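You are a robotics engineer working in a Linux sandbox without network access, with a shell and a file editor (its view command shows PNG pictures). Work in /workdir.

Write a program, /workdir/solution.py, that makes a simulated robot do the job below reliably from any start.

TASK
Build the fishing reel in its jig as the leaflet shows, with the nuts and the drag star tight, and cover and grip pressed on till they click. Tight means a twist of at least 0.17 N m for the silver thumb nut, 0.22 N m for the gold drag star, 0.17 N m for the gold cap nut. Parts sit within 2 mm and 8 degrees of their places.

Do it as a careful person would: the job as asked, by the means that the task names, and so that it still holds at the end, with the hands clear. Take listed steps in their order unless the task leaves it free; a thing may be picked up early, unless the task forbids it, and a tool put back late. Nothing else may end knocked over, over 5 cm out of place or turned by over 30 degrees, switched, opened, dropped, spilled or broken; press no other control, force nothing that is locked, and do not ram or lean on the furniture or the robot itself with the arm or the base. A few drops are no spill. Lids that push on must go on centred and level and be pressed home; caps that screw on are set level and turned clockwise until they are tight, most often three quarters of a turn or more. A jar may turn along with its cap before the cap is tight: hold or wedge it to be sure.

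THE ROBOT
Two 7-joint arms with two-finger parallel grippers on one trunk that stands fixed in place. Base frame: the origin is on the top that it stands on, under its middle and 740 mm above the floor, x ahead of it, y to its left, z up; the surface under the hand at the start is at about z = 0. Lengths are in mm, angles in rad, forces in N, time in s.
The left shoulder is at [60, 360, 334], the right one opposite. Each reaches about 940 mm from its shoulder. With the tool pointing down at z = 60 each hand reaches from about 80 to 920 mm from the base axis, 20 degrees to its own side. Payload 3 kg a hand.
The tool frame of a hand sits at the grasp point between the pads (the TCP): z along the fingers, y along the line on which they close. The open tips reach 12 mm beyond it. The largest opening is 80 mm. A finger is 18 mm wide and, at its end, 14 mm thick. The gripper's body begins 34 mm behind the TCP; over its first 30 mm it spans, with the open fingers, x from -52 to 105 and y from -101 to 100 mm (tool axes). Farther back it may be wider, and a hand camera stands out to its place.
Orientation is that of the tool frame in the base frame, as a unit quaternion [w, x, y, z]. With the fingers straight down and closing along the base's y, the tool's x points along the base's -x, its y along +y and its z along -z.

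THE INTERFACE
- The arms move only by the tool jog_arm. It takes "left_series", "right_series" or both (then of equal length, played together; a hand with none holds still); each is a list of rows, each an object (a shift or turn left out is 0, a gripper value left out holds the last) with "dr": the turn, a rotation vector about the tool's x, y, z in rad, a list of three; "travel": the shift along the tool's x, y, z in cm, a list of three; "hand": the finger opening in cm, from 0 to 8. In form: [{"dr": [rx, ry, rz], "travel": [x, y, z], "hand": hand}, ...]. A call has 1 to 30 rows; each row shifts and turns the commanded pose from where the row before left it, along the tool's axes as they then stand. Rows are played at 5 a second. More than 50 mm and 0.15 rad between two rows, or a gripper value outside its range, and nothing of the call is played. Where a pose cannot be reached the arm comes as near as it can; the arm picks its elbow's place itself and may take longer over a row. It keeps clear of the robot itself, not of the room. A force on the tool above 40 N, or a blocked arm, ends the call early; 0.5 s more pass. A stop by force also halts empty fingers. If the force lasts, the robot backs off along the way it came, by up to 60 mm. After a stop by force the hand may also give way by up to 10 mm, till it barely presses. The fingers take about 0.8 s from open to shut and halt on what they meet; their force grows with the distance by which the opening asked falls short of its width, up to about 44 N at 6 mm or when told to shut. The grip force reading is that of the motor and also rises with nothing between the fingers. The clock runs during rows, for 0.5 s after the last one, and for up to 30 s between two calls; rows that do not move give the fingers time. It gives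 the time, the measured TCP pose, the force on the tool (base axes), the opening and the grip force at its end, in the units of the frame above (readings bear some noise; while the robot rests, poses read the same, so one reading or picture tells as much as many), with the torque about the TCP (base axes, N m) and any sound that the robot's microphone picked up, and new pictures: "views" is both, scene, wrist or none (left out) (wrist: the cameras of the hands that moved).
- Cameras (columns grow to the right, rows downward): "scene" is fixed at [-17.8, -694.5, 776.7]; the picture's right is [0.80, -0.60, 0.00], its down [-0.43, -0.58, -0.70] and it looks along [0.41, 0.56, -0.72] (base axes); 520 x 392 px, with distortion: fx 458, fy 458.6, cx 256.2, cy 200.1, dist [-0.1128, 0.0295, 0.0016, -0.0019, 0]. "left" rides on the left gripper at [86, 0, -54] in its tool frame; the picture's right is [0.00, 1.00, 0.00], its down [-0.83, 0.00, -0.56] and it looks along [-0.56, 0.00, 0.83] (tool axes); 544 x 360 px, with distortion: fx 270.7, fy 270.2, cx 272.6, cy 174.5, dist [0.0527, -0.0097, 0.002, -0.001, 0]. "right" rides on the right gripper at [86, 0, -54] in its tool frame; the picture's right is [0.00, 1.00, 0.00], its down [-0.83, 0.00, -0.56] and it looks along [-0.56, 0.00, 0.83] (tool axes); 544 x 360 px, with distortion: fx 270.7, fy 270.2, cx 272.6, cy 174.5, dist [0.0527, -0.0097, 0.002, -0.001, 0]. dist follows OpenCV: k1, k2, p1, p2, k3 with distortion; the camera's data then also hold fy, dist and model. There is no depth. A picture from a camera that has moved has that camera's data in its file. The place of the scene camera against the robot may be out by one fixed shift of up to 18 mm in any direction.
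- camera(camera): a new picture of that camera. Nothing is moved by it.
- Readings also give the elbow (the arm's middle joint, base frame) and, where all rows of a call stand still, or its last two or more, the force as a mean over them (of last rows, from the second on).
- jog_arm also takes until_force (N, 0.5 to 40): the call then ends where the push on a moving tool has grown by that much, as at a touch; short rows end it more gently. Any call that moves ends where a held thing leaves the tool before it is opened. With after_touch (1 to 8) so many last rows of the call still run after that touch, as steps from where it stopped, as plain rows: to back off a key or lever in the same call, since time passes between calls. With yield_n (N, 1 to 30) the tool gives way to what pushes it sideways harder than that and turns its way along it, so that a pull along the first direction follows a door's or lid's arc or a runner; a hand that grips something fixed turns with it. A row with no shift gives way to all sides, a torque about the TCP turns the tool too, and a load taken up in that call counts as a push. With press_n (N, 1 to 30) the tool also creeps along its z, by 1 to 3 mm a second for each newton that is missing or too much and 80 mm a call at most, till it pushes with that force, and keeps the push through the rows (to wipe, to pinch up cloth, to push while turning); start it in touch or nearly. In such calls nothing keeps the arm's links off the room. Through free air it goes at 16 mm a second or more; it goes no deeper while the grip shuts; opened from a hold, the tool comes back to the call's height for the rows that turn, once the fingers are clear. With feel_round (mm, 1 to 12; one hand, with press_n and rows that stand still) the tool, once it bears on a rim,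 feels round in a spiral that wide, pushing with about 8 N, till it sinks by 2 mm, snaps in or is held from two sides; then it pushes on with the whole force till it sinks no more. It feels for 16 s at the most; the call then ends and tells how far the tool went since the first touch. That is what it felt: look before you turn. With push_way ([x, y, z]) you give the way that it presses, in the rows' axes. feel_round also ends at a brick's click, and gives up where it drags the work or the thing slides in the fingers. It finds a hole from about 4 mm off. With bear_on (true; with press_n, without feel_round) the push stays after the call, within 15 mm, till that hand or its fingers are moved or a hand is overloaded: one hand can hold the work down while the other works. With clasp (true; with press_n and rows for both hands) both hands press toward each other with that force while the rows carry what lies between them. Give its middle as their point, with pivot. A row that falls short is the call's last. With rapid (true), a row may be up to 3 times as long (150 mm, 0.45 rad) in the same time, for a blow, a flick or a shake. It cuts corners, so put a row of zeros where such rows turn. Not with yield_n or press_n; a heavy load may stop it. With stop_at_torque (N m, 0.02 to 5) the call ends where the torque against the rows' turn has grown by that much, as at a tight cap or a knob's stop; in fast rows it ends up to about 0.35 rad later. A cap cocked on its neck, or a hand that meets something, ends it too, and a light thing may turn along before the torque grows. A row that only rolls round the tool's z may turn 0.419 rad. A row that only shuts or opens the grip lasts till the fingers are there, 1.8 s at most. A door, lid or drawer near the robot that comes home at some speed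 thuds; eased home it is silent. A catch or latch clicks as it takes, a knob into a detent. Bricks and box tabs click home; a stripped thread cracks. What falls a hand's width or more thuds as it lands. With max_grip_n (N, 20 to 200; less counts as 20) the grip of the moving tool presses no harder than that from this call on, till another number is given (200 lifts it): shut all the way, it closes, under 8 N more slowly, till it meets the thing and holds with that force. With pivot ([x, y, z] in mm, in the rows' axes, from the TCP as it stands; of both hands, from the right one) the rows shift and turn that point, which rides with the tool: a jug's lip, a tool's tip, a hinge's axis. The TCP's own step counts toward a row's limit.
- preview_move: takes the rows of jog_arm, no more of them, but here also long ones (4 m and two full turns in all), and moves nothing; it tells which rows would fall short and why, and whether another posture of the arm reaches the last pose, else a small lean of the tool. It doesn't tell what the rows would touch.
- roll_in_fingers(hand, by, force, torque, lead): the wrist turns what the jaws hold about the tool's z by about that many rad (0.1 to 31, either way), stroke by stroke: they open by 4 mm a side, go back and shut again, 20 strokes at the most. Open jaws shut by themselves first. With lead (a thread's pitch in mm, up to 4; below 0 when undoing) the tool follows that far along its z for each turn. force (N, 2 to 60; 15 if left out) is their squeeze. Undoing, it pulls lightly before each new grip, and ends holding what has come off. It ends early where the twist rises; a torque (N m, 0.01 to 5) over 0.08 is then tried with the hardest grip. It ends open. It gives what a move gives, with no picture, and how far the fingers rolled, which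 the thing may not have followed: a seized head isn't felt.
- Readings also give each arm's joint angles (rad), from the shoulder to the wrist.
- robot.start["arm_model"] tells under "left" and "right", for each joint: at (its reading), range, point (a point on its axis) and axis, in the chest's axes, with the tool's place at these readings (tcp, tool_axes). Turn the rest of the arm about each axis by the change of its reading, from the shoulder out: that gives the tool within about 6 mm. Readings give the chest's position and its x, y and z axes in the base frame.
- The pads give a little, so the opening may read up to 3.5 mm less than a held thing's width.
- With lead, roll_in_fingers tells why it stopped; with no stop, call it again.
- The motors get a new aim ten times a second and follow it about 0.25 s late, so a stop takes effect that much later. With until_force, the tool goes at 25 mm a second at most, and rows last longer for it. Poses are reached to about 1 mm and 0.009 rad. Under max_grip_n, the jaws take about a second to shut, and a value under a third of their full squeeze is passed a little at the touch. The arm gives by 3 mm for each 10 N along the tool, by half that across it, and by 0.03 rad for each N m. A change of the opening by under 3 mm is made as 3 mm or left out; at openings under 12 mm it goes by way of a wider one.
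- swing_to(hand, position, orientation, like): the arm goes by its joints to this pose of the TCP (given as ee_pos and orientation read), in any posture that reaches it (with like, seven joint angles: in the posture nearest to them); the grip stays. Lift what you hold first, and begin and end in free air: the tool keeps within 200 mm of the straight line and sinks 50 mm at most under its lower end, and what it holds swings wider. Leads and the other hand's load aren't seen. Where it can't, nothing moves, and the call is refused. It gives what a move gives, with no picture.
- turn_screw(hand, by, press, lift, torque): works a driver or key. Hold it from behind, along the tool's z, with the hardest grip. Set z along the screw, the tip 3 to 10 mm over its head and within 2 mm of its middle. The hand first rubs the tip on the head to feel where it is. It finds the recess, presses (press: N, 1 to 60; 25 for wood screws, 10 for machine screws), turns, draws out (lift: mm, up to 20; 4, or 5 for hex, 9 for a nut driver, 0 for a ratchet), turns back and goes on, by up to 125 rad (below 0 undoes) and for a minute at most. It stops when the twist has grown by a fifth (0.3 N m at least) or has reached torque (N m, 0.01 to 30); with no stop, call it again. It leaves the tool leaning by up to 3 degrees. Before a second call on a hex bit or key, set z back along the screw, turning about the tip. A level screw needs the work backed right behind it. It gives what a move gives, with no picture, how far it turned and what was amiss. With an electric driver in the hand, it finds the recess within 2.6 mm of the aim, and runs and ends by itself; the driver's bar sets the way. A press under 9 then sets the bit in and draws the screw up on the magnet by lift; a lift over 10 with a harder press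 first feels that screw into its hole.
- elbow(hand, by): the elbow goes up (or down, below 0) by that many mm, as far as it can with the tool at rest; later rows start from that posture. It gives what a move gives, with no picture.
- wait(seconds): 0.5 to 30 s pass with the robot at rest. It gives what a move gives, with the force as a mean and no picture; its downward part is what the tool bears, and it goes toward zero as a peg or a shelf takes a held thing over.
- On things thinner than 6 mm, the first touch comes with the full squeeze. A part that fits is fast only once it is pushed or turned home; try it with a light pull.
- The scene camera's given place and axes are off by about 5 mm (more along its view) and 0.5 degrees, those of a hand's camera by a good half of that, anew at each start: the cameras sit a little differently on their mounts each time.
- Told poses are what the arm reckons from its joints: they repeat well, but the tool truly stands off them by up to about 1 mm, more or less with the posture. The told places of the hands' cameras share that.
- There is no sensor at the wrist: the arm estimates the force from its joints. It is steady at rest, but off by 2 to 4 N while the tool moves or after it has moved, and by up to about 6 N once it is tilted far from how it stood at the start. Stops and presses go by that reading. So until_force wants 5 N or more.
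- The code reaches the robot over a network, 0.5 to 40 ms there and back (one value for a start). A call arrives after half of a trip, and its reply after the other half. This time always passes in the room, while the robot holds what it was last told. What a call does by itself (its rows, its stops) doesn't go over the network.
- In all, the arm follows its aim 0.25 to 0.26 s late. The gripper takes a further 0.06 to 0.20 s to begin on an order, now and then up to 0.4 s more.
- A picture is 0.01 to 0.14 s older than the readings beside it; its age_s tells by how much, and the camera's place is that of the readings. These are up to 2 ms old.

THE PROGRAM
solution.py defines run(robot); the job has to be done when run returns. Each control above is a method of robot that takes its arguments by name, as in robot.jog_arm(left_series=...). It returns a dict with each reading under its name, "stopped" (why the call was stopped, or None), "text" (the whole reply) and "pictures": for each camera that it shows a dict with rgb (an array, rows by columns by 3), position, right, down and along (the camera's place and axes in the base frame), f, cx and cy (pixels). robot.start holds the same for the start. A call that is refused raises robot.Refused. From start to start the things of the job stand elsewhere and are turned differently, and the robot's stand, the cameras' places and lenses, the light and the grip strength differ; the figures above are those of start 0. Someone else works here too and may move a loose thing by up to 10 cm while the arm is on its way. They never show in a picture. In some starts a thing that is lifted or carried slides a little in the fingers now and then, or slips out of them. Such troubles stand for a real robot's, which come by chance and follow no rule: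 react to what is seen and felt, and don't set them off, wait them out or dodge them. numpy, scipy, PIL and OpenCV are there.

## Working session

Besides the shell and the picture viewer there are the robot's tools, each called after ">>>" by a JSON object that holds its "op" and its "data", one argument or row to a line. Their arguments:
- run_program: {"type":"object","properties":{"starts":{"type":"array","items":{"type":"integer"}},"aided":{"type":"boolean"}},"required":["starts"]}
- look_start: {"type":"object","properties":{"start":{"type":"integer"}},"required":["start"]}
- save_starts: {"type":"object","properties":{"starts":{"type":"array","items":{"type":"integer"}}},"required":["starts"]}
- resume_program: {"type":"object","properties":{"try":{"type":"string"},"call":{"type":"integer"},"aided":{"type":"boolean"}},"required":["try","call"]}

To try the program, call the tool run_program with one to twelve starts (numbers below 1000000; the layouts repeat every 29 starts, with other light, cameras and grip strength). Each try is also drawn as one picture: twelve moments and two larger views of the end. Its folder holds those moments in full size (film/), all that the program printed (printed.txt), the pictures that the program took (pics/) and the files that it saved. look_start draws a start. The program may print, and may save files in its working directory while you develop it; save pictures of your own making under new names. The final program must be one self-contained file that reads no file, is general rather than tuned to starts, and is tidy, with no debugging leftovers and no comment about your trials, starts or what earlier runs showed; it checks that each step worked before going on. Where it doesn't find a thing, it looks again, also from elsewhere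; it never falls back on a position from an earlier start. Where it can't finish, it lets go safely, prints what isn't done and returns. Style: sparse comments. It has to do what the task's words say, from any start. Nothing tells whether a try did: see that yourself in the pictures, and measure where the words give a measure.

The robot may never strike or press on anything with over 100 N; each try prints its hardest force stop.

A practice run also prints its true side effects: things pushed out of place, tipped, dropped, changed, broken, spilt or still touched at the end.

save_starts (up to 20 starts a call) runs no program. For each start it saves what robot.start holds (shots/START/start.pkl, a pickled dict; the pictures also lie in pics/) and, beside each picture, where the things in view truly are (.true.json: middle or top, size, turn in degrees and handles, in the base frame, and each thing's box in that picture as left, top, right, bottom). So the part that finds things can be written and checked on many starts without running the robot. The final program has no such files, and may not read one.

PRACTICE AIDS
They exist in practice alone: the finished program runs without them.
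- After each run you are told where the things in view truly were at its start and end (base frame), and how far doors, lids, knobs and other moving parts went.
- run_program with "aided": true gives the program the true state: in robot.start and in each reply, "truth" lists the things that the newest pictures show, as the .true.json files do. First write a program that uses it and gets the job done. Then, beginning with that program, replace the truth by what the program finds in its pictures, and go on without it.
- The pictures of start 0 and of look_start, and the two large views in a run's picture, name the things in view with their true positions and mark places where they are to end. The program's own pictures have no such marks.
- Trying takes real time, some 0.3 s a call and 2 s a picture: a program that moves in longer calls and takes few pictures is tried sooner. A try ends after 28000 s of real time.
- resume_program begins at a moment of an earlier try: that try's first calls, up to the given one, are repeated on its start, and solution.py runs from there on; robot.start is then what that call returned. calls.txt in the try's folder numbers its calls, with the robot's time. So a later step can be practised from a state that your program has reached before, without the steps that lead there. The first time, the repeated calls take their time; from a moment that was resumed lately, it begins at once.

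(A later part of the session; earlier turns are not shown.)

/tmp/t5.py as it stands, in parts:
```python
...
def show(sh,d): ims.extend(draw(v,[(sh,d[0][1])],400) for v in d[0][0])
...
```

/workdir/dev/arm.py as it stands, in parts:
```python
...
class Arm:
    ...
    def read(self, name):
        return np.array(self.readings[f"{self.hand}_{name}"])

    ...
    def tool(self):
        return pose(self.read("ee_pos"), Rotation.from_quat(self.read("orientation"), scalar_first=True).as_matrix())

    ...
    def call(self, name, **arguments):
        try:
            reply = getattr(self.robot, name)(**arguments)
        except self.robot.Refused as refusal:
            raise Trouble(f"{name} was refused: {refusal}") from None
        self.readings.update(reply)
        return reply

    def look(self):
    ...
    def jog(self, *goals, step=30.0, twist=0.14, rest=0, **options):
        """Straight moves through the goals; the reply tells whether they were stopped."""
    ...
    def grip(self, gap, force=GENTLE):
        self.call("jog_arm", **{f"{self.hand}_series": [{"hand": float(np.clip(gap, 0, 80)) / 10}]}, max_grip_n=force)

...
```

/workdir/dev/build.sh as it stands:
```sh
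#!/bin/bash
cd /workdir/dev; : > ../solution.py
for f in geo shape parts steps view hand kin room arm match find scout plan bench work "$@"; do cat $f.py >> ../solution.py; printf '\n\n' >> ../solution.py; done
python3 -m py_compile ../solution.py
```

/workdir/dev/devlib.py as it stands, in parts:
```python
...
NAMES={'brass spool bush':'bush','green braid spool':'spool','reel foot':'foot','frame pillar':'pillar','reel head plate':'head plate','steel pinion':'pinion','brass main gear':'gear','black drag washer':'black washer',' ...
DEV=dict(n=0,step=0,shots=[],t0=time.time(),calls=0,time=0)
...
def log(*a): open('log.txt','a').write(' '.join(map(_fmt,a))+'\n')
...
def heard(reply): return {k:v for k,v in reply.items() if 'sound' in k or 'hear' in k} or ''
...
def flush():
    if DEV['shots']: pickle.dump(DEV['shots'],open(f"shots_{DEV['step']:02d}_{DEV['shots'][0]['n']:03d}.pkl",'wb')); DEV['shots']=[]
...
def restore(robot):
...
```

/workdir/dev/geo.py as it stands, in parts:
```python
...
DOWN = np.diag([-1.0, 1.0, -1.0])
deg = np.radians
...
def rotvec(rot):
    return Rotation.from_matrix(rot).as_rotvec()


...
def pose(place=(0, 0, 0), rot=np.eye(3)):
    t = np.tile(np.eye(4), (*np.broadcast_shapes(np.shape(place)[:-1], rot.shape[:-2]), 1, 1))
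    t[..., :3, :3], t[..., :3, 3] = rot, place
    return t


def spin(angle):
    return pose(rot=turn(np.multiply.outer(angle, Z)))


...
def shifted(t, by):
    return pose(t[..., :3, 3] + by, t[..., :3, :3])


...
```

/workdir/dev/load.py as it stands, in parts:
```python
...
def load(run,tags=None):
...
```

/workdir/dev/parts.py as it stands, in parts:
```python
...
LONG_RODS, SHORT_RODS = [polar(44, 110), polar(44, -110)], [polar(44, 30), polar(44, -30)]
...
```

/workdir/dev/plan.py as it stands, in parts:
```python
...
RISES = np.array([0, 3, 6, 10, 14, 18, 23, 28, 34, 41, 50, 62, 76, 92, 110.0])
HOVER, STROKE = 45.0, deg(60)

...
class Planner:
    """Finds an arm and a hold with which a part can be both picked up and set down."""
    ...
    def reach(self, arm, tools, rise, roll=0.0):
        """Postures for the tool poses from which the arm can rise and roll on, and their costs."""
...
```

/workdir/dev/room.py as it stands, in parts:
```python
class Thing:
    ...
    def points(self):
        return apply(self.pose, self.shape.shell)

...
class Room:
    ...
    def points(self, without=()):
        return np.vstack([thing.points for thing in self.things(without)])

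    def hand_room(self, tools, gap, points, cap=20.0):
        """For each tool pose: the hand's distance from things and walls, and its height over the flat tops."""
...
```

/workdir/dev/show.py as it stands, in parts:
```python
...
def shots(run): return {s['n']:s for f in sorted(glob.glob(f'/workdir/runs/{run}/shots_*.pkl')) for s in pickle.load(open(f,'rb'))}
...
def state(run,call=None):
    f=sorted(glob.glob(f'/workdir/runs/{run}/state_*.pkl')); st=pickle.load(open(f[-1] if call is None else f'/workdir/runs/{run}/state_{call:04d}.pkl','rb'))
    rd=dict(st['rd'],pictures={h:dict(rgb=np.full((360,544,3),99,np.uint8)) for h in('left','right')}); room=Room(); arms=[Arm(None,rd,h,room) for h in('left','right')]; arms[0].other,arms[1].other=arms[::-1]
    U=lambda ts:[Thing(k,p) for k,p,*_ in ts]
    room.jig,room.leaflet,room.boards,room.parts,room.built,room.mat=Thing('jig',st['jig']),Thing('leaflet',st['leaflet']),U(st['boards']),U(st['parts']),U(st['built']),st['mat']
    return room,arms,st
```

>>> {"op": "resume_program", "data": {
  "try": "014_start2",
  "call": 401,
  "aided": true
}}

```text
start 2: the program ran to its end; ended at 892 s after 156 calls; force stops 0; side effects: none; picture: runs/015_start2/film.png
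truly, at the start (base frame, mm): brass spool bush middle [233.0, 311.0, 8.0], turned -142.0 degrees; green braid spool middle [503.0, 306.0, 46.0], turned -27.0 degrees; reel foot middle [352.0, 301.0, 23.0], turned 59.0 degrees; frame pillar middle [290.0, 242.0, 42.0], turned -89.0 degrees; frame pillar middle [291.0, 187.0, 42.0], turned -89.0 degrees; reel head plate middle [409.0, 152.0, 48.0], turned -89.0 degrees; steel pinion middle [146.0, -110.0, 6.0], turned 53.0 degrees; brass main gear middle [510.0, -441.0, 5.0], turned 46.0 degrees; black drag washer middle [350.0, -140.0, 19.0], turned -90.0 degrees; steel drag washer middle [350.0, -210.0, 20.0], turned -90.0 degrees; black drag washer middle [350.0, -280.0, 19.0], turned -90.0 degrees; flanged drag sleeve middle [185.0, -312.0, 9.0], turned 101.0 degrees; crank arm middle [433.0, -104.0, 25.0], turned -133.0 degrees; silver thumb nut middle [220.0, 126.0, 7.0], turned -68.0 degrees; silver thumb nut middle [332.0, 407.0, 17.0], turned 109.0 degrees; black gear cover middle [426.0, -5.0, 13.0], turned -144.0 degrees
truly, at the end (base frame, mm): green braid spool middle [285.0, 0.0, 70.0], turned 150.0 degrees; reel foot middle [330.0, -1.0, 60.0], turned 89.0 degrees; frame pillar middle [271.0, 42.0, 60.0], turned 23.0 degrees; frame pillar middle [270.0, -41.0, 60.0], turned -17.0 degrees; reel head plate middle [285.0, 0.0, 129.0], turned -90.0 degrees; steel pinion middle [146.0, -110.0, 6.0], turned 53.0 degrees; brass main gear middle [510.0, -441.0, 5.0], turned 46.0 degrees; black drag washer middle [350.0, -140.0, 19.0], turned -90.0 degrees; steel drag washer middle [350.0, -210.0, 20.0], turned -90.0 degrees; black drag washer middle [350.0, -280.0, 19.0], turned -90.0 degrees; flanged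 drag sleeve middle [185.0, -312.0, 9.0], turned 101.0 degrees; crank arm middle [433.0, -104.0, 25.0], turned -133.0 degrees; silver thumb nut middle [182.0, 27.0, 7.0], turned 13.0 degrees; silver thumb nut middle [391.0, 120.0, 17.0], turned -59.0 degrees; black gear cover middle [426.0, -5.0, 13.0], turned -144.0 degrees; gold drag star middle [291.0, -419.0, 16.0], turned -59.0 degrees
```

```bash
cd /workdir/runs/015_start2; cut -c1-300 log.txt; grep -c refused trace.txt
```

```text
resumed step 6 401 650.00 646.20
plan nut (219.75 126.36 7.02) 0.00 False 0.62 right drop 0.00 hold (0.00 0.00 15.00) lean 0.00 cpu 2.86
pick nut shift (-0.44 -0.08 0.22) tilt 0.00 q (0.62 2.00) (0.32 0.43 0.36 0.38)
  gap 24.10 25 18.60 (-0.48 0.76 0.15) (-0.90 1.00 1.30) None
  in hand (((-0.18 0.12 -0.82) -0.62) ((-1.15 0.09 -0.20) -1.05)) (0.69 0.70) gap 24.10
  in hand (((-0.11 -0.04 0.08) -0.42) ((-2.98 0.07 1.87) -1.69)) (0.62 0.65) gap 24.10
   px 1.38
plan nut (331.10 406.97 17.82) 0.00 False 1.91 left drop 3.00 hold (0.00 0.00 13.50) lean 0.00 cpu 5.15
pick nut shift (0.35 -0.13 -0.94) tilt 0.00 q (0.74 2.00) (0.29 0.53 0.18 0.50 0.39)
  gap 24.10 25 17.50 (0.14 -0.08 0.07) (0.90 0.70 2.10) None
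  in hand (((-0.13 0.15 -0.99) -0.80) ((-1.30 0.11 -0.26) -1.55)) (0.71 0.76) gap 24.10
  in hand (((-0.04 -0.01 0.07) 0.21) ((-0.60 -0.03 0.43) -0.07)) (0.66 0.67) gap 24.10
   px 0.15
plan nut (147.68 -15.98 7.02) 0.00 False 0.16 left drop 0.00 hold (0.00 0.00 15.00) lean 0.00 cpu 2.39
pick nut shift (0.81 0.61 0.02) tilt 0.00 q (0.58 2.00) (0.20 0.21 0.49 0.13)
  gap 0.00 25 22.90 (-0.39 -0.09 0.24) (3.70 -0.50 0.80) None
TROUBLE the nut is not held as it should be
plan nut (390.05 210.92 17.05) 0.00 False 0.16 left drop 0.00 hold (0.00 0.00 15.00) lean 0.00 cpu 1.89
pick nut shift (-0.45 -0.18 0.07) tilt 0.00 q (0.63 2.00) (0.32 0.40 0.30 0.35)
  gap 24.40 25 19.00 (-0.05 0.40 0.32) (0.20 -0.50 1.40) None
  in hand (((-0.16 0.07 -0.23) -0.82) ((-0.13 0.05 -0.41) 0.32)) (0.75 0.70) gap 24.40
  in hand (((-0.17 -0.04 -0.14) -0.00) ((-0.49 -0.05 -0.01) 0.62)) (0.65 0.63) gap 24.40
   px 0.63
TROUBLE the nut was not where it had been seen
plan nut (390.22 210.64 17.12) 0.00 False 0.16 left drop 0.00 hold (0.00 0.00 15.00) lean 0.00 cpu 1.96
pick nut shift (-0.39 -0.19 0.11) tilt 0.00 q (0.63 2.00) (0.31 0.33 0.26 0.34)
  gap 24.10 25 18.70 (-0.03 -0.08 0.04) (0.60 -0.40 0.90) None
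  in hand (((-0.14 0.04 -0.04) -1.16) ((0.82 0.05 -0.96) 1.20)) (0.75 0.69) gap 24.10
  in hand (((-0.10 0.16 -0.19) -0.61) ((-0.26 0.15 -0.10) -0.61)) (0.63 0.63) gap 24.10
   px 0.92
Traceback (most recent call last):
  File "solution.py", line 1851, in run
    job.install(STEPS[6])
    ~~~~~~~~~~~^^^^^^^^^^
  File "solution.py", line 1785, in install
    raise Trouble(f"the {step.kind} is not in place")
<run_path>.Trouble: the nut is not in place

0
```

```bash
cd /workdir; python3 dev/show.py 015_start2 | cut -c1-150; grep -n "gap 0.0" runs/015_start2/trace.txt | head -2 | cut -c1-60; awk '$1>=462 && $1<=490' runs/015_start2/trace.txt | cut -c1-260
cat > /tmp/t30.py <<'E'
exec(open('/workdir/dev/show.py').read())
S=shots(sys.argv[1])
for n,s in S.items(): print(n,s['tool'][:3,3],[(t['centre'],t.get('tilt')) for t in s['truth'] if NAMES.get(t['name'])==sys.argv[2]])
E
python3 /tmp/t30.py 015_start2 nut | cut -c1-200
```

```text
105 right [220.6 108.6  91.1] [('inspect', ['nut'])]
106 right [200.6 126.5  91. ] [('inspect', ['nut'])]
107 right [295.1 151.3  69.8] [('pick', ['nut'])]
108 right [219.5 126.   59.8] [('pick', ['nut'])]
109 right [220.2 126.4  15.1] [('held', ['nut'])]
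110 right [151.  -14.   48.1] [('held', ['nut'])]
111 right [323.1 392.4 103. ] [('inspect', ['nut'])]
112 right [314.8 397.8 101.8] [('inspect', ['nut'])]
113 right [365.3 388.3  95.2] [('inspect', ['nut'])]
114 left [330.8 481.7 109.2] [('pick', ['nut'])]
115 left [330.9 407.1  69.4] [('pick', ['nut'])]
116 left [331.6 406.8  23.3] [('held', ['nut'])]
117 left [389.9 210.5  48.3] [('held', ['nut'])]
118 left [152.9 -13.6  92.7] [('inspect', ['nut'])]
119 left [150.8 -13.2  93.3] [('inspect', ['nut'])]
120 left [147.9 -90.8  99.9] [('pick', ['nut'])]
121 left [147.6 -15.8  59.9] [('pick', ['nut'])]
122 left [393.3 210.6 102.9] [('inspect', ['nut'])]
123 left [390.9 211.6 103.1] [('inspect', ['nut'])]
124 left [339.9 261.2  79.9] [('pick', ['nut'])]
125 left [389.9 210.9  70.4] [('pick', ['nut'])]
126 left [389.2 210.7  24.8] [('held', ['nut'])]
127 left [389.8 210.7  49.6] [('held', ['nut'])]
133 left [389.5 192.5 101.6] [('inspect', ['nut'])]
134 left [407.  200.5 100.8] [('inspect', ['nut'])]
135 left [340.1 261.2  79.7] [('pick', ['nut'])]
136 left [390.1 210.6  70.2] [('pick', ['nut'])]
137 left [389.9 210.5  25.2] [('held', ['nut'])]
138 left [390.1 119.9  50.1] [('held', ['nut'])]
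63:481 774.9 left jog_arm {'left_series': 1, 'max_grip_n': '
462 744.1 left jog_arm {'left_series': 1, 'max_grip_n': '20'} -> (389.60 210.40 22.90) q (0.95 0.36 -0.33 2.72 0.88 0.14 1.34) F (0.40 -0.20 1.30) gap 31.1  
463 745.6 left jog_arm {'left_series': 3, 'until_force': '15'} -> (389.70 210.30 48.50) q (1.10 0.26 -0.51 2.77 0.70 0.19 1.49) F (1.70 0.20 -0.20) gap 31.1  
464 747.8 left swing_to {'position': '(380.16 167.23 116.27)', 'like': '(0.50 -0.03 0.04 2.79 0.50 0.40 1.64)'} -> (379.90 167.00 116.50) q (0.65 -0.03 -0.11 2.79 0.50 0.41 1.64) F (2.70 0.80 0.10) gap 31.1  
465 749.7 left swing_to {'position': '(389.89 209.57 178.58)', 'like': '(-0.11 -0.32 0.59 2.82 0.31 0.61 1.78)'} -> (389.60 210.20 178.00) q (-0.10 -0.32 0.59 2.82 0.30 0.61 1.78) F (0.30 -2.90 1.40) gap 31.1  
466 751.5 left swing_to {'position': '(299.05 70.91 203.13)', 'like': '(0.55 -0.33 0.34 2.79 0.28 0.66 1.70)'} -> (299.10 70.90 203.10) q (0.55 -0.33 0.34 2.79 0.29 0.66 1.70) F (1.40 0.60 1.40) gap 31.1  
467 753.2 left swing_to {'position': '(152.76 -12.80 223.19)', 'like': '(1.21 -0.34 0.08 2.75 0.26 0.71 1.62)'} -> (153.10 -13.20 223.00) q (1.21 -0.34 0.09 2.75 0.26 0.70 1.62) F (2.70 0.70 -1.40) gap 31.1  
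468 754.6 left swing_to {'position': '(152.76 -12.80 93.19)', 'like': '(1.38 0.07 -0.02 2.77 0.51 0.29 1.40)'} -> (152.90 -13.60 92.70) q (1.26 0.07 0.10 2.77 0.49 0.28 1.41) F (2.20 -1.40 1.50) gap 31.1  
470 758.6 left swing_to {'position': '(150.66 -13.24 223.24)', 'like': '(1.31 -0.29 0.04 2.68 -0.07 0.82 -0.69)'} -> (150.80 -13.10 223.70) q (1.28 -0.29 0.07 2.68 -0.06 0.82 -0.70) F (1.10 -0.20 0.20) gap 31.1  
471 760.0 left swing_to {'position': '(150.66 -13.24 93.24)', 'like': '(1.33 0.08 0.00 2.73 -0.16 0.40 -0.61)'} -> (150.80 -13.20 93.30) q (1.23 0.08 0.10 2.73 -0.19 0.41 -0.59) F (0.80 2.10 2.50) gap 31.1  
473 764.2 left jog_arm {'left_series': 1, 'max_grip_n': '20'} -> (150.80 -13.20 93.20) q (1.23 0.08 0.10 2.73 -0.18 0.40 -0.59) F (0.80 2.10 2.40) gap 38.9  
474 766.6 left swing_to {'position': '(147.68 -90.98 100.02)', 'like': '(1.38 0.20 -0.01 2.53 0.00 0.41 0.57)'} -> (147.90 -90.80 99.90) q (1.40 0.20 -0.02 2.53 0.02 0.41 0.56) F (1.70 1.20 -0.50) gap 38.9  
476 767.9 left swing_to {'position': '(138.58 -42.33 150.26)', 'like': '(1.40 -0.06 -0.02 2.70 0.01 0.50 0.57)'} -> (138.70 -42.40 150.50) q (1.39 -0.06 -0.02 2.70 0.01 0.50 0.56) F (0.50 0.20 0.90) gap 38.9  
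477 769.0 left swing_to {'position': '(147.68 -15.98 60.02)', 'like': '(1.34 0.20 -0.00 2.75 -0.00 0.19 0.54)'} -> (147.60 -15.80 59.90) q (1.35 0.20 -0.00 2.75 0.03 0.19 0.51) F (2.20 -0.80 0.80) gap 38.9  
479 771.2 left jog_arm {'left_series': 2, 'until_force': '12'} -> (148.80 -15.20 27.40) q (1.34 0.32 0.00 2.72 0.04 0.10 0.52) F (1.70 -0.90 1.60) gap 38.9  
480 772.6 left jog_arm {'left_series': 4, 'until_force': '8'} -> (148.70 -15.60 14.80) q (1.34 0.37 0.01 2.71 0.04 0.07 0.52) F (3.40 -0.80 1.00) gap 38.9  
481 774.9 left jog_arm {'left_series': 1, 'max_grip_n': '20'} -> (148.70 -15.70 14.80) q (1.34 0.37 0.01 2.71 0.04 0.07 0.52) F (3.70 -0.50 0.80) gap 0.0  
482 775.8 left jog_arm {'left_series': 1, 'max_grip_n': '20'} -> (148.70 -15.80 14.80) q (1.34 0.37 0.01 2.71 0.04 0.07 0.52) F (3.70 -0.50 0.80) gap 12.9  
483 777.9 left jog_arm {'left_series': 4, 'until_force': '15'} -> (148.60 -14.70 54.80) q (1.35 0.21 -0.01 2.75 0.03 0.18 0.53) F (2.40 0.00 -0.30) gap 12.9  
484 780.1 left swing_to {'position': '(148.58 -15.07 284.89)', 'like': '(1.36 -0.44 -0.03 2.65 -0.01 0.93 0.56)'} -> (148.50 -14.90 284.70) q (1.31 -0.44 0.02 2.65 0.02 0.93 0.54) F (2.20 -0.50 -0.60) gap 12.9  
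485 781.6 left swing_to {'position': '(302.12 65.19 217.84)', 'like': '(0.89 -0.29 -0.01 2.70 0.04 0.80 0.45)'} -> (302.30 65.80 217.90) q (0.89 -0.29 -0.01 2.70 0.04 0.80 0.45) F (1.60 0.10 -1.60) gap 12.9  
486 783.1 left swing_to {'position': '(393.19 210.61 153.19)', 'like': '(0.41 -0.14 -0.00 2.74 0.09 0.67 0.33)'} -> (393.30 210.60 152.90) q (0.42 -0.13 -0.01 2.74 0.09 0.67 0.33) F (1.00 1.00 1.40) gap 12.9  
487 784.0 left swing_to {'position': '(393.19 210.61 103.19)', 'like': '(0.41 0.02 -0.00 2.75 0.12 0.51 0.31)'} -> (393.30 210.60 102.90) q (0.42 0.02 -0.01 2.75 0.12 0.50 0.30) F (2.50 -0.30 1.80) gap 12.9  
489 787.4 left swing_to {'position': '(390.66 211.76 103.24)', 'like': '(0.41 -0.01 -0.00 2.84 -0.30 0.31 -1.40)'} -> (390.90 211.60 103.10) q (0.39 -0.01 0.01 2.84 -0.29 0.32 -1.41) F (1.90 -0.70 0.40) gap 12.9  
105 [220.6 108.6  91.1] [([220.0, 126.0, 7.0], 0), ([332.0, 407.0, 17.0], 0)]
106 [200.6 126.5  91. ] [([220.0, 126.0, 7.0], 0), ([332.0, 407.0, 17.0], 0)]
107 [295.1 151.3  69.8] [([220.0, 126.0, 7.0], 0), ([332.0, 407.0, 17.0], 0)]
108 [219.5 126.   59.8] [([220.0, 126.0, 7.0], 0), ([332.0, 407.0, 17.0], 0)]
109 [220.2 126.4  15.1] [([220.0, 126.0, 7.0], 0), ([332.0, 407.0, 17.0], 0)]
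110 [151.  -14.   48.1] [([151.0, -14.0, 40.0], 0), ([332.0, 407.0, 17.0], 0)]
111 [323.1 392.4 103. ] [([148.0, -16.0, 7.0], 0), ([332.0, 407.0, 17.0], 0)]
112 [314.8 397.8 101.8] [([148.0, -16.0, 7.0], 0), ([332.0, 407.0, 17.0], 0)]
113 [365.3 388.3  95.2] [([148.0, -16.0, 7.0], 0), ([332.0, 407.0, 17.0], 0)]
114 [330.8 481.7 109.2] [([148.0, -16.0, 7.0], 0), ([332.0, 407.0, 17.0], 0)]
115 [330.9 407.1  69.4] [([148.0, -16.0, 7.0], 0), ([332.0, 407.0, 17.0], 0)]
116 [331.6 406.8  23.3] [([148.0, -16.0, 7.0], 0), ([332.0, 407.0, 18.0], 0)]
117 [389.9 210.5  48.3] [([148.0, -16.0, 7.0], 0), ([390.0, 211.0, 42.0], 0)]
118 [152.9 -13.6  92.7] [([148.0, -16.0, 7.0], 0), ([390.0, 211.0, 17.0], 0)]
119 [150.8 -13.2  93.3] [([148.0, -16.0, 7.0], 0), ([390.0, 211.0, 17.0], 0)]
120 [147.9 -90.8  99.9] [([148.0, -16.0, 7.0], 0), ([390.0, 211.0, 17.0], 0)]
121 [147.6 -15.8  59.9] [([172.0, 15.0, 7.0], 0), ([390.0, 211.0, 17.0], 0)]
122 [393.3 210.6 102.9] [([182.0, 27.0, 7.0], 0), ([390.0, 211.0, 17.0], 0)]
123 [390.9 211.6 103.1] [([182.0, 27.0, 7.0], 0), ([390.0, 211.0, 17.0], 0)]
124 [339.9 261.2  79.9] [([182.0, 27.0, 7.0], 0), ([390.0, 211.0, 17.0], 0)]
125 [389.9 210.9  70.4] [([182.0, 27.0, 7.0], 0), ([390.0, 211.0, 17.0], 0)]
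126 [389.2 210.7  24.8] [([182.0, 27.0, 7.0], 0), ([390.0, 211.0, 17.0], 0)]
127 [389.8 210.7  49.6] [([182.0, 27.0, 7.0], 0), ([390.0, 211.0, 42.0], 0)]
128 [151.2 -13.8  92.9] [([182.0, 27.0, 7.0], 0), ([390.0, 210.0, 17.0], 0)]
129 [149.  -14.6  93.2] [([182.0, 27.0, 7.0], 0), ([390.0, 210.0, 17.0], 0)]
130 [164.2  13.1 218.2] [([182.0, 27.0, 7.0], 0), ([390.0, 210.0, 17.0], 0)]
131 [189.1 -86.3 203.9] [([182.0, 27.0, 7.0], 0), ([390.0, 210.0, 17.0], 0)]
132 [116.1 -15.4 218.7] [([182.0, 27.0, 7.0], 0), ([390.0, 210.0, 17.0], 0)]
133 [389.5 192.5 101.6] [([182.0, 27.0, 7.0], 0), ([390.0, 210.0, 17.0], 0)]
134 [407.  200.5 100.8] [([182.0, 27.0, 7.0], 0), ([390.0, 210.0, 17.0], 0)]
135 [340.1 261.2  79.7] [([182.0, 27.0, 7.0], 0), ([390.0, 210.0, 17.0], 0)]
136 [390.1 210.6  70.2] [([182.0, 27.0, 7.0], 0), ([390.0, 210.0, 17.0], 0)]
137 [389.9 210.5  25.2] [([182.0, 27.0, 7.0], 0), ([390.0, 210.0, 17.0], 0)]
138 [390.1 119.9  50.1] [([182.0, 27.0, 7.0], 0), ([390.0, 120.0, 42.0], 0)]
```

```bash
cd /workdir; python3 dev/show.py 015_start2 120 121 128 130 131 132
```

```text
(no output)
```

View /tmp/m.png

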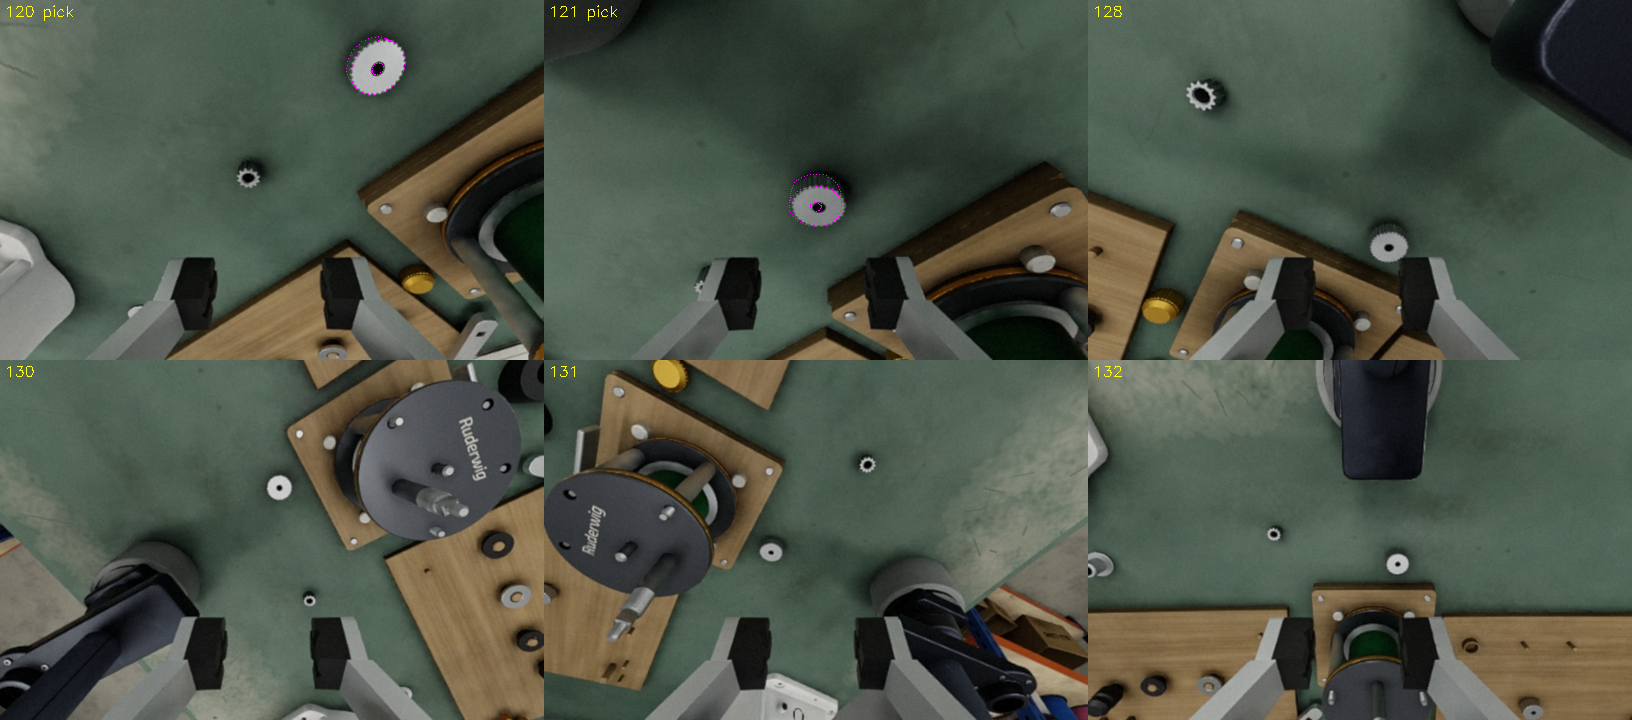

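```bash
cd /workdir; cat > /tmp/t31.py <<'E'
exec(open('/workdir/dev/show.py').read())
room,arms,st=state('014_start2',401)
P=Planner(arms,room)
for at in LONG_RODS:
  seat=pose([285+at[0],at[1],100.5])
  part=[p for p in room.parts if p.kind=='nut'][0]
  others=room.points([part])
  for h in (15,12):
    hold=pose([0,0,h],DOWN)
    tools=seat@spin(deg(np.arange(0,360,10)))@hold
    r,o=room.hand_room(tools,31,others)
    print(at,h,'room',r)
  for a in arms:
    q,c=P.reach(a,tools,30,deg(60)); print(a.hand,c)
E
python3 /tmp/t31.py
```

```text
(-15.048886306329424, 41.34647531457997) 15 room [-10.9 -10.9 -10.9 -10.9 -10.9 -10.9 -10.9 -10.9 -10.9 -10.9 -10.9 -10.9 -10.9 -10.9 -10.9 -10.9 -10.9 -10.9 -10.9 -10.9 -10.9 -10.9 -10.9 -10.9 -10.9 -10.9 -10.9 -10.9 -10.9 -10.9 -10.9 -10.9 -10.9
 -10.9 -10.9 -10.9]
(-15.048886306329424, 41.34647531457997) 12 room [-10.8 -10.7 -10.7 -10.7 -10.7 -10.7 -10.7 -10.7 -10.7 -10.7 -10.7 -10.7 -10.7 -10.7 -10.7 -10.8 -10.8 -10.8 -10.8 -10.7 -10.7 -10.7 -10.7 -10.7 -10.7 -10.7 -10.7 -10.7 -10.7 -10.7 -10.7 -10.7 -10.7
 -10.8 -10.8 -10.8]
left [0.  0.  0.  0.  0.  0.2 0.6 0.  inf inf inf inf inf inf inf inf 0.6 0.  0.  0.  0.  0.  0.  0.  0.  0.  0.  0.  0.  0.  0.  0.  0.  0.  0.  0. ]
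right [0.1 0.1 0.  0.  0.  0.  0.  0.  0.  0.  0.  0.  0.  0.  0.  0.  0.  0.  0.  0.  0.  0.  0.  0.  0.  0.  0.2 0.3 0.3 0.3 inf inf inf 0.2 0.  0. ]
(-15.048886306329424, -41.34647531457997) 15 room [-10.9 -10.2 -10.2  -9.3  -4.5   0.8   2.8   2.8  -3.1  -6.6  -6.6  -6.6  -6.6  -0.2   3.    3.   -1.  -10.2 -10.9 -10.2 -10.2  -9.3  -4.5   0.8   2.8   2.8  -1.7  -2.6  -1.4   2.8   3.    3.    3.
   3.   -1.  -10.2]
(-15.048886306329424, -41.34647531457997) 12 room [-10.8 -10.8 -10.8 -10.5  -4.5  -0.2  -0.2  -0.2  -3.1  -9.6  -9.6  -9.6  -7.3  -0.5   0.    0.   -1.7 -10.7 -10.8 -10.8 -10.8 -10.5  -4.5  -0.2  -0.2  -0.2  -3.4  -5.   -3.3  -0.2   0.    0.    0.
   0.   -1.7 -10.7]
left [0.  0.  0.  0.  0.  0.7 0.3 inf inf inf inf 0.3 0.  0.  0.  0.2 0.  0.  0.  0.  0.  0.  0.  0.  0.  0.  0.  0.  0.  0.  0.  0.  0.  0.  0.  0. ]
right [inf 0.1 0.  0.  0.  0.  0.  0.  0.  0.  0.  0.  0.  0.  0.  0.  0.  0.  0.  0.  0.  0.  0.  0.  0.  0.  1.2 0.  0.  inf inf inf inf inf inf inf]
```

```bash
cd /workdir; python3 - <<'E'
exec(open('/workdir/dev/show.py').read())
f='/workdir/runs/014_start2/state_0401.pkl'; st=pickle.load(open(f,'rb'))
for i,(k,p,m) in enumerate(st['built']):
    print(k,p[:3,3])
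    if k=='pillar': st['built'][i]=(k,pose([*p[:2,3],27.5]),0)
pickle.dump(st,open(f,'wb'))
E
python3 /tmp/t31.py | grep room; sed -i 's/^HOVER, STROKE = 45.0, deg(60)/HOVER, STROKE = 45.0, deg(90)/' dev/plan.py
```

```text
bush [285.2   0.6  21.2]
spool [285.    0.8  24.3]
foot [322.3   0.7  28. ]
pillar [269.7  41.4 107.6]
pillar [268.9 -40.9  28.5]
head plate [285.2   1.   91.5]
(-15.048886306329424, 41.34647531457997) 15 room [ -9.8  -7.1  -1.2   3.    3.    3.    2.8   2.8   2.8   2.8   2.8   2.8   2.8  -1.   -6.   -9.5 -10.2 -10.2  -9.8  -7.1  -1.2   3.    3.   -1.9  -6.6  -6.6  -6.6  -6.6  -3.7   2.7   2.8  -1.   -6.
(-15.048886306329424, 41.34647531457997) 12 room [-10.8  -7.3  -2.5   0.    0.    0.    0.   -0.2  -0.2  -0.2  -0.2  -0.2  -0.2  -1.   -6.  -10.8 -10.8 -10.8 -10.8  -7.3  -2.5   0.    0.   -1.9  -8.6  -9.6  -9.6  -9.6  -3.7  -0.2  -0.2  -1.   -6.
(-15.048886306329424, -41.34647531457997) 15 room [ -9.8 -10.2 -10.2  -9.3  -4.5   0.8   2.8   2.8  -3.1  -6.6  -6.6  -6.6  -6.6  -0.2   3.    3.   -1.   -6.4  -9.8 -10.2 -10.2  -9.3  -4.5   0.8   2.8   2.8   2.8   2.8   2.8   2.8   3.    3.    3.
(-15.048886306329424, -41.34647531457997) 12 room [-10.8 -10.8 -10.8 -10.5  -4.5  -0.2  -0.2  -0.2  -3.1  -9.6  -9.6  -9.6  -7.3  -0.5   0.    0.   -1.7  -6.8 -10.8 -10.8 -10.8 -10.5  -4.5  -0.2  -0.2  -0.2  -0.2  -0.2  -0.2  -0.2   0.    0.    0.
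```

```bash
cd /workdir/dev; mkdir -p ../oldstates; mv ../runs/015_start2/state_* ../oldstates/ 2>/dev/null; ./build.sh devlib exp
```

```text
(no output)
```

>>> {"op": "resume_program", "data": {
  "try": "014_start2",
  "call": 401,
  "aided": true
}}

```text
start 2: the program ran to its end; ended at 680 s after 26 calls; force stops 0; side effects: boat nut0 is still touched; picture: runs/016_start2/film.png
truly, at the start (base frame, mm): brass spool bush middle [233.0, 311.0, 8.0], turned -142.0 degrees; green braid spool middle [503.0, 306.0, 46.0], turned -27.0 degrees; reel foot middle [352.0, 301.0, 23.0], turned 59.0 degrees; frame pillar middle [290.0, 242.0, 42.0], turned -89.0 degrees; frame pillar middle [291.0, 187.0, 42.0], turned -89.0 degrees; reel head plate middle [409.0, 152.0, 48.0], turned -89.0 degrees; steel pinion middle [146.0, -110.0, 6.0], turned 53.0 degrees; brass main gear middle [510.0, -441.0, 5.0], turned 46.0 degrees; black drag washer middle [350.0, -140.0, 19.0], turned -90.0 degrees; steel drag washer middle [350.0, -210.0, 20.0], turned -90.0 degrees; black drag washer middle [350.0, -280.0, 19.0], turned -90.0 degrees; flanged drag sleeve middle [185.0, -312.0, 9.0], turned 101.0 degrees; crank arm middle [433.0, -104.0, 25.0], turned -133.0 degrees; silver thumb nut middle [220.0, 126.0, 7.0], turned -68.0 degrees; silver thumb nut middle [332.0, 407.0, 17.0], turned 109.0 degrees; black gear cover middle [426.0, -5.0, 13.0], turned -144.0 degrees
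truly, at the end (base frame, mm): green braid spool middle [285.0, 0.0, 70.0], turned 150.0 degrees; reel foot middle [330.0, -1.0, 60.0], turned 89.0 degrees; frame pillar middle [271.0, 42.0, 60.0], turned 23.0 degrees; reel head plate middle [285.0, 0.0, 129.0], turned -90.0 degrees; steel pinion middle [146.0, -110.0, 6.0], turned 53.0 degrees; brass main gear middle [510.0, -441.0, 5.0], turned 46.0 degrees; black drag washer middle [350.0, -140.0, 19.0], turned -90.0 degrees; steel drag washer middle [350.0, -210.0, 20.0], turned -90.0 degrees; black drag washer middle [350.0, -280.0, 19.0], turned -90.0 degrees; flanged drag sleeve middle [185.0, -312.0, 9.0], turned 101.0 degrees; crank arm middle [433.0, -104.0, 25.0], turned -133.0 degrees; silver thumb nut middle [271.0, 42.0, 123.0], turned 95.0 degrees; silver thumb nut middle [332.0, 407.0, 17.0], turned 109.0 degrees; black gear cover middle [426.0, -5.0, 13.0], turned -144.0 degrees; gold drag star middle [291.0, -419.0, 16.0], turned -59.0 degrees; gold cap nut middle [321.0, -91.0, 7.0], turned 37.0 degrees
```

```bash
cd /workdir/runs/016_start2; cut -c1-300 log.txt; tail -4 calls.txt; tail -5 trace.txt | cut -c1-250; cd /workdir; python3 dev/show.py 016_start2; python3 - <<'E'
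exec(open('/workdir/dev/show.py').read())
S=shots('016_start2'); print(S[max(S)]['truth'][:16])
E
```

```text
resumed step 6 401 650.00 646.20
plan nut (219.82 126.17 6.96) 0.00 True 0.56 right drop 0.00 hold (0.00 0.00 16.50) lean 0.00 cpu 0.94
pick nut shift (0.23 -0.05 0.10) tilt 0.00 q (0.71 2.00) (0.38 0.44 0.44 0.44)
  gap 24.10 25 18.10 (-0.26 0.08 0.15) (-0.90 0.60 1.30) None
  in hand (((-0.10 0.00 -0.43) -1.00) ((-1.21 0.04 0.32) -1.64)) (0.76 0.78) gap 24.10
  in hand (((-0.08 0.06 -0.23) -0.10) ((-1.34 -0.00 0.61) -0.75)) (0.50 0.53) gap 24.10
   px 1.13
  host head plate (-0.19 0.03 0.04) (-0.02 0.02 0.10) (0.18 0.21)
  in hand (((-0.09 0.00 0.14) -0.27) ((-0.65 0.05 0.53) -0.53)) (0.63 0.66) gap 24.10
   px 0.12
== call 427 entry 6 t 680.00 real 78.68
424 678.4 s swing_to
425 678.4 s camera
426 680.0 s jog_arm
427 680.1 s camera
420 671.9 right jog_arm {'right_series': 4} -> (219.90 125.50 61.10) q (1.78 0.47 -0.47 2.32 0.49 0.45 1.66) F (0.90 0.00 -1.30) gap 24.1  
421 676.4 right swing_to {'position': '(270.39 117.68 211.35)', 'like': '(1.12 0.09 0.04 2.30 0.00 0.75 -0.93)'} -> (270.60 117.30 211.60) q (1.21 0.09 -0.06 2.30 0.01 0.76 -0.94) F (0.50 1.40 -1.60) gap 24.1  
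422 677.2 right swing_to {'position': '(270.39 117.68 161.35)', 'like': '(1.12 0.19 0.03 2.32 -0.00 0.63 -0.93)'} -> (270.50 118.00 161.20) q (1.10 0.19 0.05 2.32 -0.01 0.63 -0.92) F (0.10 0.80 -0.70) gap 24.1  
424 678.4 right swing_to {'position': '(270.39 42.68 151.35)', 'like': '(1.09 0.05 0.00 2.55 0.01 0.54 -1.00)'} -> (271.00 42.60 151.30) q (1.05 0.05 0.04 2.55 0.01 0.54 -1.00) F (0.40 0.10 0.00) gap 24.1  
426 680.0 right jog_arm {'right_series': 5, 'until_force': '10'} -> (270.50 42.70 132.20) q (1.05 0.10 0.04 2.55 0.00 0.49 -1.00) F (-0.10 0.00 1.00) gap 24.1  
105 right [211.6 111.2  91.1] [('inspect', ['nut'])]
106 right [230.5 109.4  90.9] [('inspect', ['nut'])]
107 right [295.3 126.  101.3] [('pick', ['nut'])]
108 right [219.6 126.1  61.2] [('pick', ['nut'])]
109 right [220.3 126.   16.4] [('held', ['nut'])]
110 right [270.5 118.  161.2] [('host', ['head plate'])]
111 right [271.   42.6 151.3] [('held', ['nut']), ('host', ['head plate'])]
112 right [270.5  42.7 132.2] [('held', ['nut'])]
[{'name': 'green braid spool', 'centre': [285.0, 0.0, 70.0], 'size': [71.0, 71.0, 92.0], 'yaw': 150.0, 'tilt': 0, 'foot_top_z': [24.0, 116.0]}, {'name': 'reel foot', 'centre': [330.0, -1.0, 60.0], 'size': [92.0, 26.0, 64.0], 'yaw': 89.0, 'tilt': 180, 'foot_top_z': [28.0, 92.0]}, {'name': 'frame pillar', 'centre': [271.0, 42.0, 60.0], 'size': [13.0, 13.0, 64.0], 'yaw': 23.0, 'tilt': 0, 'foot_top_z': [28.0, 92.0]}, {'name': 'reel head plate', 'centre': [285.0, 0.0, 129.0], 'size': [104.0, 104.0, 75.0], 'yaw': -90.0, 'tilt': 0, 'foot_top_z': [92.0, 167.0]}, {'name': 'steel pinion', 'centre': [146.0, -110.0, 6.0], 'size': [14.0, 14.0, 12.0], 'yaw': 53.0, 'tilt': 0, 'foot_top_z': [0.0, 12.0]}, {'name': 'brass main gear', 'centre': [510.0, -441.0, 5.0], 'size': [34.0, 34.0, 10.0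], 'yaw': 46.0, 'tilt': 0, 'foot_top_z': [0.0, 10.0]}, {'name': 'black drag washer', 'centre': [350.0, -140.0, 19.0], 'size': [30.0, 30.0, 3.0], 'yaw': -90.0, 'tilt': 0, 'foot_top_z': [18.0, 21.0]}, {'name': 'steel drag washer', 'centre': [350.0, -210.0, 20.0], 'size': [30.0, 30.0, 3.0], 'yaw': -90.0, 'tilt': 0, 'foot_top_z': [18.0, 21.0]}, {'name': 'black drag washer', 'centre': [350.0, -280.0, 19.0], 'size': [30.0, 30.0, 3.0], 'yaw': -90.0, 'tilt': 0, 'foot_top_z': [18.0, 21.0]}, {'name': 'flanged drag sleeve', 'centre': [185.0, -312.0, 9.0], 'size': [30.0, 30.0, 17.0], 'yaw': 101.0, 'tilt': 0, 'foot_top_z': [0.0, 17.0]}, {'name': 'crank arm', 'centre': [433.0, -104.0, 25.0], 'size': [18.0, 95.0, 30.0], 'yaw': -133.0, 'tilt': 0, 'foot_top_z': [10.0, 40.0]}, {'name': 'silver thumb nut', 'centre': [271.0, 42.0, 123.0], 'size': [25.0, 25.0, 14.0], 'yaw': 95.0, 'tilt': 0, 'foot_top_z': [116.0, 130.0]}, {'name': 'silver thumb nut', 'centre': [332.0, 407.0, 17.0], 'size': [25.0, 25.0, 14.0], 'yaw': 109.0, 'tilt': 0, 'foot_top_z': [10.0, 24.0]}, {'name': 'black gear cover', 'centre': [426.0, -5.0, 13.0], 'size': [43.0, 58.0, 25.0], 'yaw': -144.0, 'tilt': 0, 'foot_top_z': [0.0, 25.0]}, {'name': 'gold drag star', 'centre': [291.0, -419.0, 16.0], 'size': [50.0, 52.0, 12.0], 'yaw': -59.0, 'tilt': 0, 'foot_top_z': [10.0, 22.0]}, {'name': 'gold cap nut', 'centre': [321.0, -91.0, 7.0], 'size': [25.0, 25.0, 14.0], 'yaw': 37.0, 'tilt': 0, 'foot_top_z': [0.0, 14.0]}]
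```

```bash
cd /workdir/dev; cat >> devlib.py <<'E'
def teller(arm,tool,kind):
    def tell(tag,r,look=False):
        T=''
        if look:
            v=arm.look(); T=[(t['centre'],t['yaw'],t['tilt']) for t in DEV['last']['truth'] if NAMES.get(t['name'])==kind and np.linalg.norm((t['centre']-arm.tool[:3,3]))<60]
        log(tag,(r['stopped'] or '')[:100],'off',arm.tool[:3,3]-tool[:3,3],'roll',np.degrees(rotvec(tool[:3,:3].T@arm.tool[:3,:3])),'F',arm.read('contact_force'),'T',arm.read('torque'),'gap',arm.gap,heard(r),T)
    return tell
E
cat > exp.py <<'E'
def run(robot):
    try:
        job,st=restore(robot); k=st['kw']; arm=k['plan'].arm; tool=k['tool']; tell=teller(arm,tool,'nut')
        for i in range(12):
            tell('step',arm.jog(shifted(arm.aim,-Z),rest=3),i%3==2)
            if arm.read('contact_force')[2]>7: break
        for i in range(3):
            r=arm.call('roll_in_fingers',hand=arm.hand,by=[1.5,3,25][i],force=20,torque=0.25,lead=1.0); log(r['text']); log({k:v for k,v in r.items() if not k.startswith(('left','right','text','truth','pictures'))}); tell('roll',r,True)
    except Exception: log(traceback.format_exc())
    flush()
E
./build.sh devlib exp
```

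```text
(no output)
```

>>> {"op": "resume_program", "data": {
  "try": "016_start2",
  "call": 427,
  "aided": true
}}

```text
start 2: the program ran to its end; ended at 744 s after 20 calls; force stops 0; side effects: boat head is still touched; picture: runs/017_start2/film.png
truly, at the start (base frame, mm): brass spool bush middle [233.0, 311.0, 8.0], turned -142.0 degrees; green braid spool middle [503.0, 306.0, 46.0], turned -27.0 degrees; reel foot middle [352.0, 301.0, 23.0], turned 59.0 degrees; frame pillar middle [290.0, 242.0, 42.0], turned -89.0 degrees; frame pillar middle [291.0, 187.0, 42.0], turned -89.0 degrees; reel head plate middle [409.0, 152.0, 48.0], turned -89.0 degrees; steel pinion middle [146.0, -110.0, 6.0], turned 53.0 degrees; brass main gear middle [510.0, -441.0, 5.0], turned 46.0 degrees; black drag washer middle [350.0, -140.0, 19.0], turned -90.0 degrees; steel drag washer middle [350.0, -210.0, 20.0], turned -90.0 degrees; black drag washer middle [350.0, -280.0, 19.0], turned -90.0 degrees; flanged drag sleeve middle [185.0, -312.0, 9.0], turned 101.0 degrees; crank arm middle [433.0, -104.0, 25.0], turned -133.0 degrees; silver thumb nut middle [220.0, 126.0, 7.0], turned -68.0 degrees; silver thumb nut middle [332.0, 407.0, 17.0], turned 109.0 degrees; black gear cover middle [426.0, -5.0, 13.0], turned -144.0 degrees
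truly, at the end (base frame, mm): green braid spool middle [285.0, 1.0, 70.0], turned 148.0 degrees; reel foot middle [329.0, -1.0, 60.0], turned 87.0 degrees; frame pillar middle [272.0, 43.0, 60.0], turned 20.0 degrees; frame pillar middle [268.0, -39.0, 60.0], turned -20.0 degrees; reel head plate middle [280.0, 1.0, 132.0], turned -93.0 degrees; steel pinion middle [146.0, -110.0, 6.0], turned 53.0 degrees; brass main gear middle [510.0, -441.0, 5.0], turned 46.0 degrees; black drag washer middle [350.0, -140.0, 19.0], turned -90.0 degrees; steel drag washer middle [350.0, -210.0, 20.0], turned -90.0 degrees; black drag washer middle [350.0, -280.0, 19.0], turned -90.0 degrees; flanged drag sleeve middle [185.0, -312.0, 9.0], turned 101.0 degrees; crank arm middle [433.0, -104.0, 25.0], turned -133.0 degrees; silver thumb nut middle [272.0, 43.0, 114.0], turned -151.0 degrees; silver thumb nut middle [332.0, 407.0, 17.0], turned 109.0 degrees; black gear cover middle [426.0, -5.0, 13.0], turned -144.0 degrees; gold drag star middle [291.0, -419.0, 16.0], turned -59.0 degrees
```

```bash
cd /workdir/runs/017_start2; grep -v -E "^(left_|chest|right_(elbow|joint|orient))" log.txt | cut -c1-700
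```

```text
resumed entry 6 427 680.00 680.10
step  off (0.27 0.01 14.95) roll (-0.03 0.02 -0.16) F (-0.20 0.10 0.70) T (-0.06 -0.05 -0.12) gap 24.10  
step  off (0.17 0.01 13.95) roll (-0.03 0.02 -0.16) F (-0.50 0.40 0.70) T (-0.09 -0.14 -0.14) gap 24.10  
step  off (0.47 0.01 12.75) roll (-0.03 0.02 -0.16) F (-0.30 0.40 0.50) T (-0.11 -0.05 -0.11) gap 24.10  (((271.00 42.00 120.00) 95.00 0))
step  off (0.37 0.11 11.95) roll (-0.03 0.02 -0.16) F (-0.70 0.50 0.60) T (-0.15 -0.15 -0.11) gap 24.10  
step  off (0.27 0.01 10.65) roll (-0.03 0.02 -0.16) F (-0.60 0.20 0.50) T (-0.08 -0.15 -0.17) gap 24.10  
step  off (0.47 0.11 9.65) roll (-0.03 0.02 -0.16) F (-0.10 0.00 0.60) T (-0.08 -0.02 -0.26) gap 24.10  (((271.00 42.00 117.00) 95.00 0))
step  off (0.47 0.11 9.65) roll (-0.03 0.02 -0.16) F (-0.10 0.00 0.50) T (-0.08 -0.03 -0.26) gap 24.10  
step  off (-0.13 -0.09 8.05) roll (-0.03 0.02 -0.16) F (-0.50 0.50 -0.10) T (-0.09 -0.06 -0.18) gap 24.10  
step  off (-0.13 0.01 8.05) roll (-0.03 0.02 -0.01) F (-0.90 -0.50 2.60) T (-0.10 -0.05 -0.18) gap 24.10  (((271.00 42.00 115.00) 95.00 0))
step  off (-0.13 0.11 7.95) roll (-0.03 0.02 -0.01) F (-1.30 -1.50 5.20) T (-0.10 -0.05 -0.19) gap 24.10  
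step  off (-0.03 0.21 7.95) roll (-0.03 0.02 -0.16) F (-1.90 -1.60 8.00) T (-0.09 -0.01 -0.18) gap 24.10  
time_s: 704.1
right_ee_pos: [271.5, 43.0, 121.3]
right_contact_force: [-1.9, -0.8, -0.8]
right_mean force: [-2.43, -1.04, 0.4]
right_torque: [-0.11, -0.17, -0.17]
right_finger_gap: 38.1
right_finger_force: 0.0
fingers rolled: 1.501
strokes: 2
{'stopped': None, 'time_s': 704.1, 'chest position': [0.2, -0.1, 334.0], 'chest axes': [[1.0, 0.0, 0.0], [0.0, 1.0, 0.0], [0.0, 0.0, 1.0]], 'fingers rolled': 1.501, 'strokes': 2}
roll  off (1.37 0.31 4.95) roll (0.12 0.17 86.02) F (-1.90 -0.80 -0.80) T (-0.11 -0.17 -0.17) gap 38.10  (((271.00 42.00 115.00) 9.00 0))
time_s: 731.3
right_ee_pos: [271.7, 43.2, 122.4]
right_contact_force: [1.2, 1.1, 0.3]
right_mean force: [0.83, 0.99, -0.04]
right_torque: [-0.32, 0.04, -0.11]
right_finger_gap: 38.5
right_finger_force: 0.0
fingers rolled: 2.304
strokes: 4
stopped: the twist at the wrist rose to the torque asked for
{'stopped': 'the twist at the wrist rose to the torque asked for', 'time_s': 731.3, 'chest position': [0.2, -0.1, 334.0], 'chest axes': [[1.0, 0.0, 0.0], [0.0, 1.0, 0.0], [0.0, 0.0, 1.0]], 'fingers rolled': 2.304, 'strokes': 4}
roll the twist at the wrist rose to the torque asked for off (1.57 0.51 6.05) roll (-0.89 0.24 118.59) F (1.20 1.10 0.30) T (-0.32 0.04 -0.11) gap 38.50  (((272.00 43.00 114.00) -138.00 0))
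time_s: 743.7
right_ee_pos: [272.0, 43.1, 123.0]
right_contact_force: [1.0, 2.7, -0.1]
right_mean force: [1.2, 2.74, -0.19]
right_torque: [-0.49, 0.08, -0.03]
right_finger_gap: 38.1
right_finger_force: 0.1
fingers rolled: 0.035
strokes: 2
stopped: the twist at the wrist rose to the torque asked for
{'stopped': 'the twist at the wrist rose to the torque asked for', 'time_s': 743.7, 'chest position': [0.2, -0.1, 334.0], 'chest axes': [[1.0, 0.0, 0.0], [0.0, 1.0, 0.0], [0.0, 0.0, 1.0]], 'fingers rolled': 0.035, 'strokes': 2}
roll the twist at the wrist rose to the torque asked for off (1.87 0.41 6.65) roll (-2.49 0.83 122.47) F (1.00 2.70 -0.10) T (-0.49 0.08 -0.03) gap 38.10  (((272.00 43.00 114.00) -151.00 0))
```

```bash
cd /workdir/dev; cat > exp.py <<'E'
def run(robot):
    try:
        job,st=restore(robot); k=st['kw']; arm=k['plan'].arm; tool=k['tool']; tell=teller(arm,tool,'nut')
        tell('down',arm.jog(shifted(arm.aim,-Z*12),step=2,until_force=5),True)
        base=shifted(tool,Z*(arm.tool[2,3]-tool[2,3]-1))
        tell('pre',arm.jog(base,rest=2))
        for i in range(26):
            r=arm.jog(shifted(base@spin(deg(80)),-Z*0.3),twist=0.2,stop_at_torque=0.15)
            tell(f'turn {i}',r,True)
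            if r['stopped']: log(r['text'])
            arm.grip(31); base=shifted(base,-Z*min(1,base[2,3]-tool[2,3]))
            arm.jog(base,twist=0.4); arm.grip(0)
            tell('   regrip',r)
    except Exception: log(traceback.format_exc())
    flush()
E
./build.sh devlib exp
```

```text
(no output)
```

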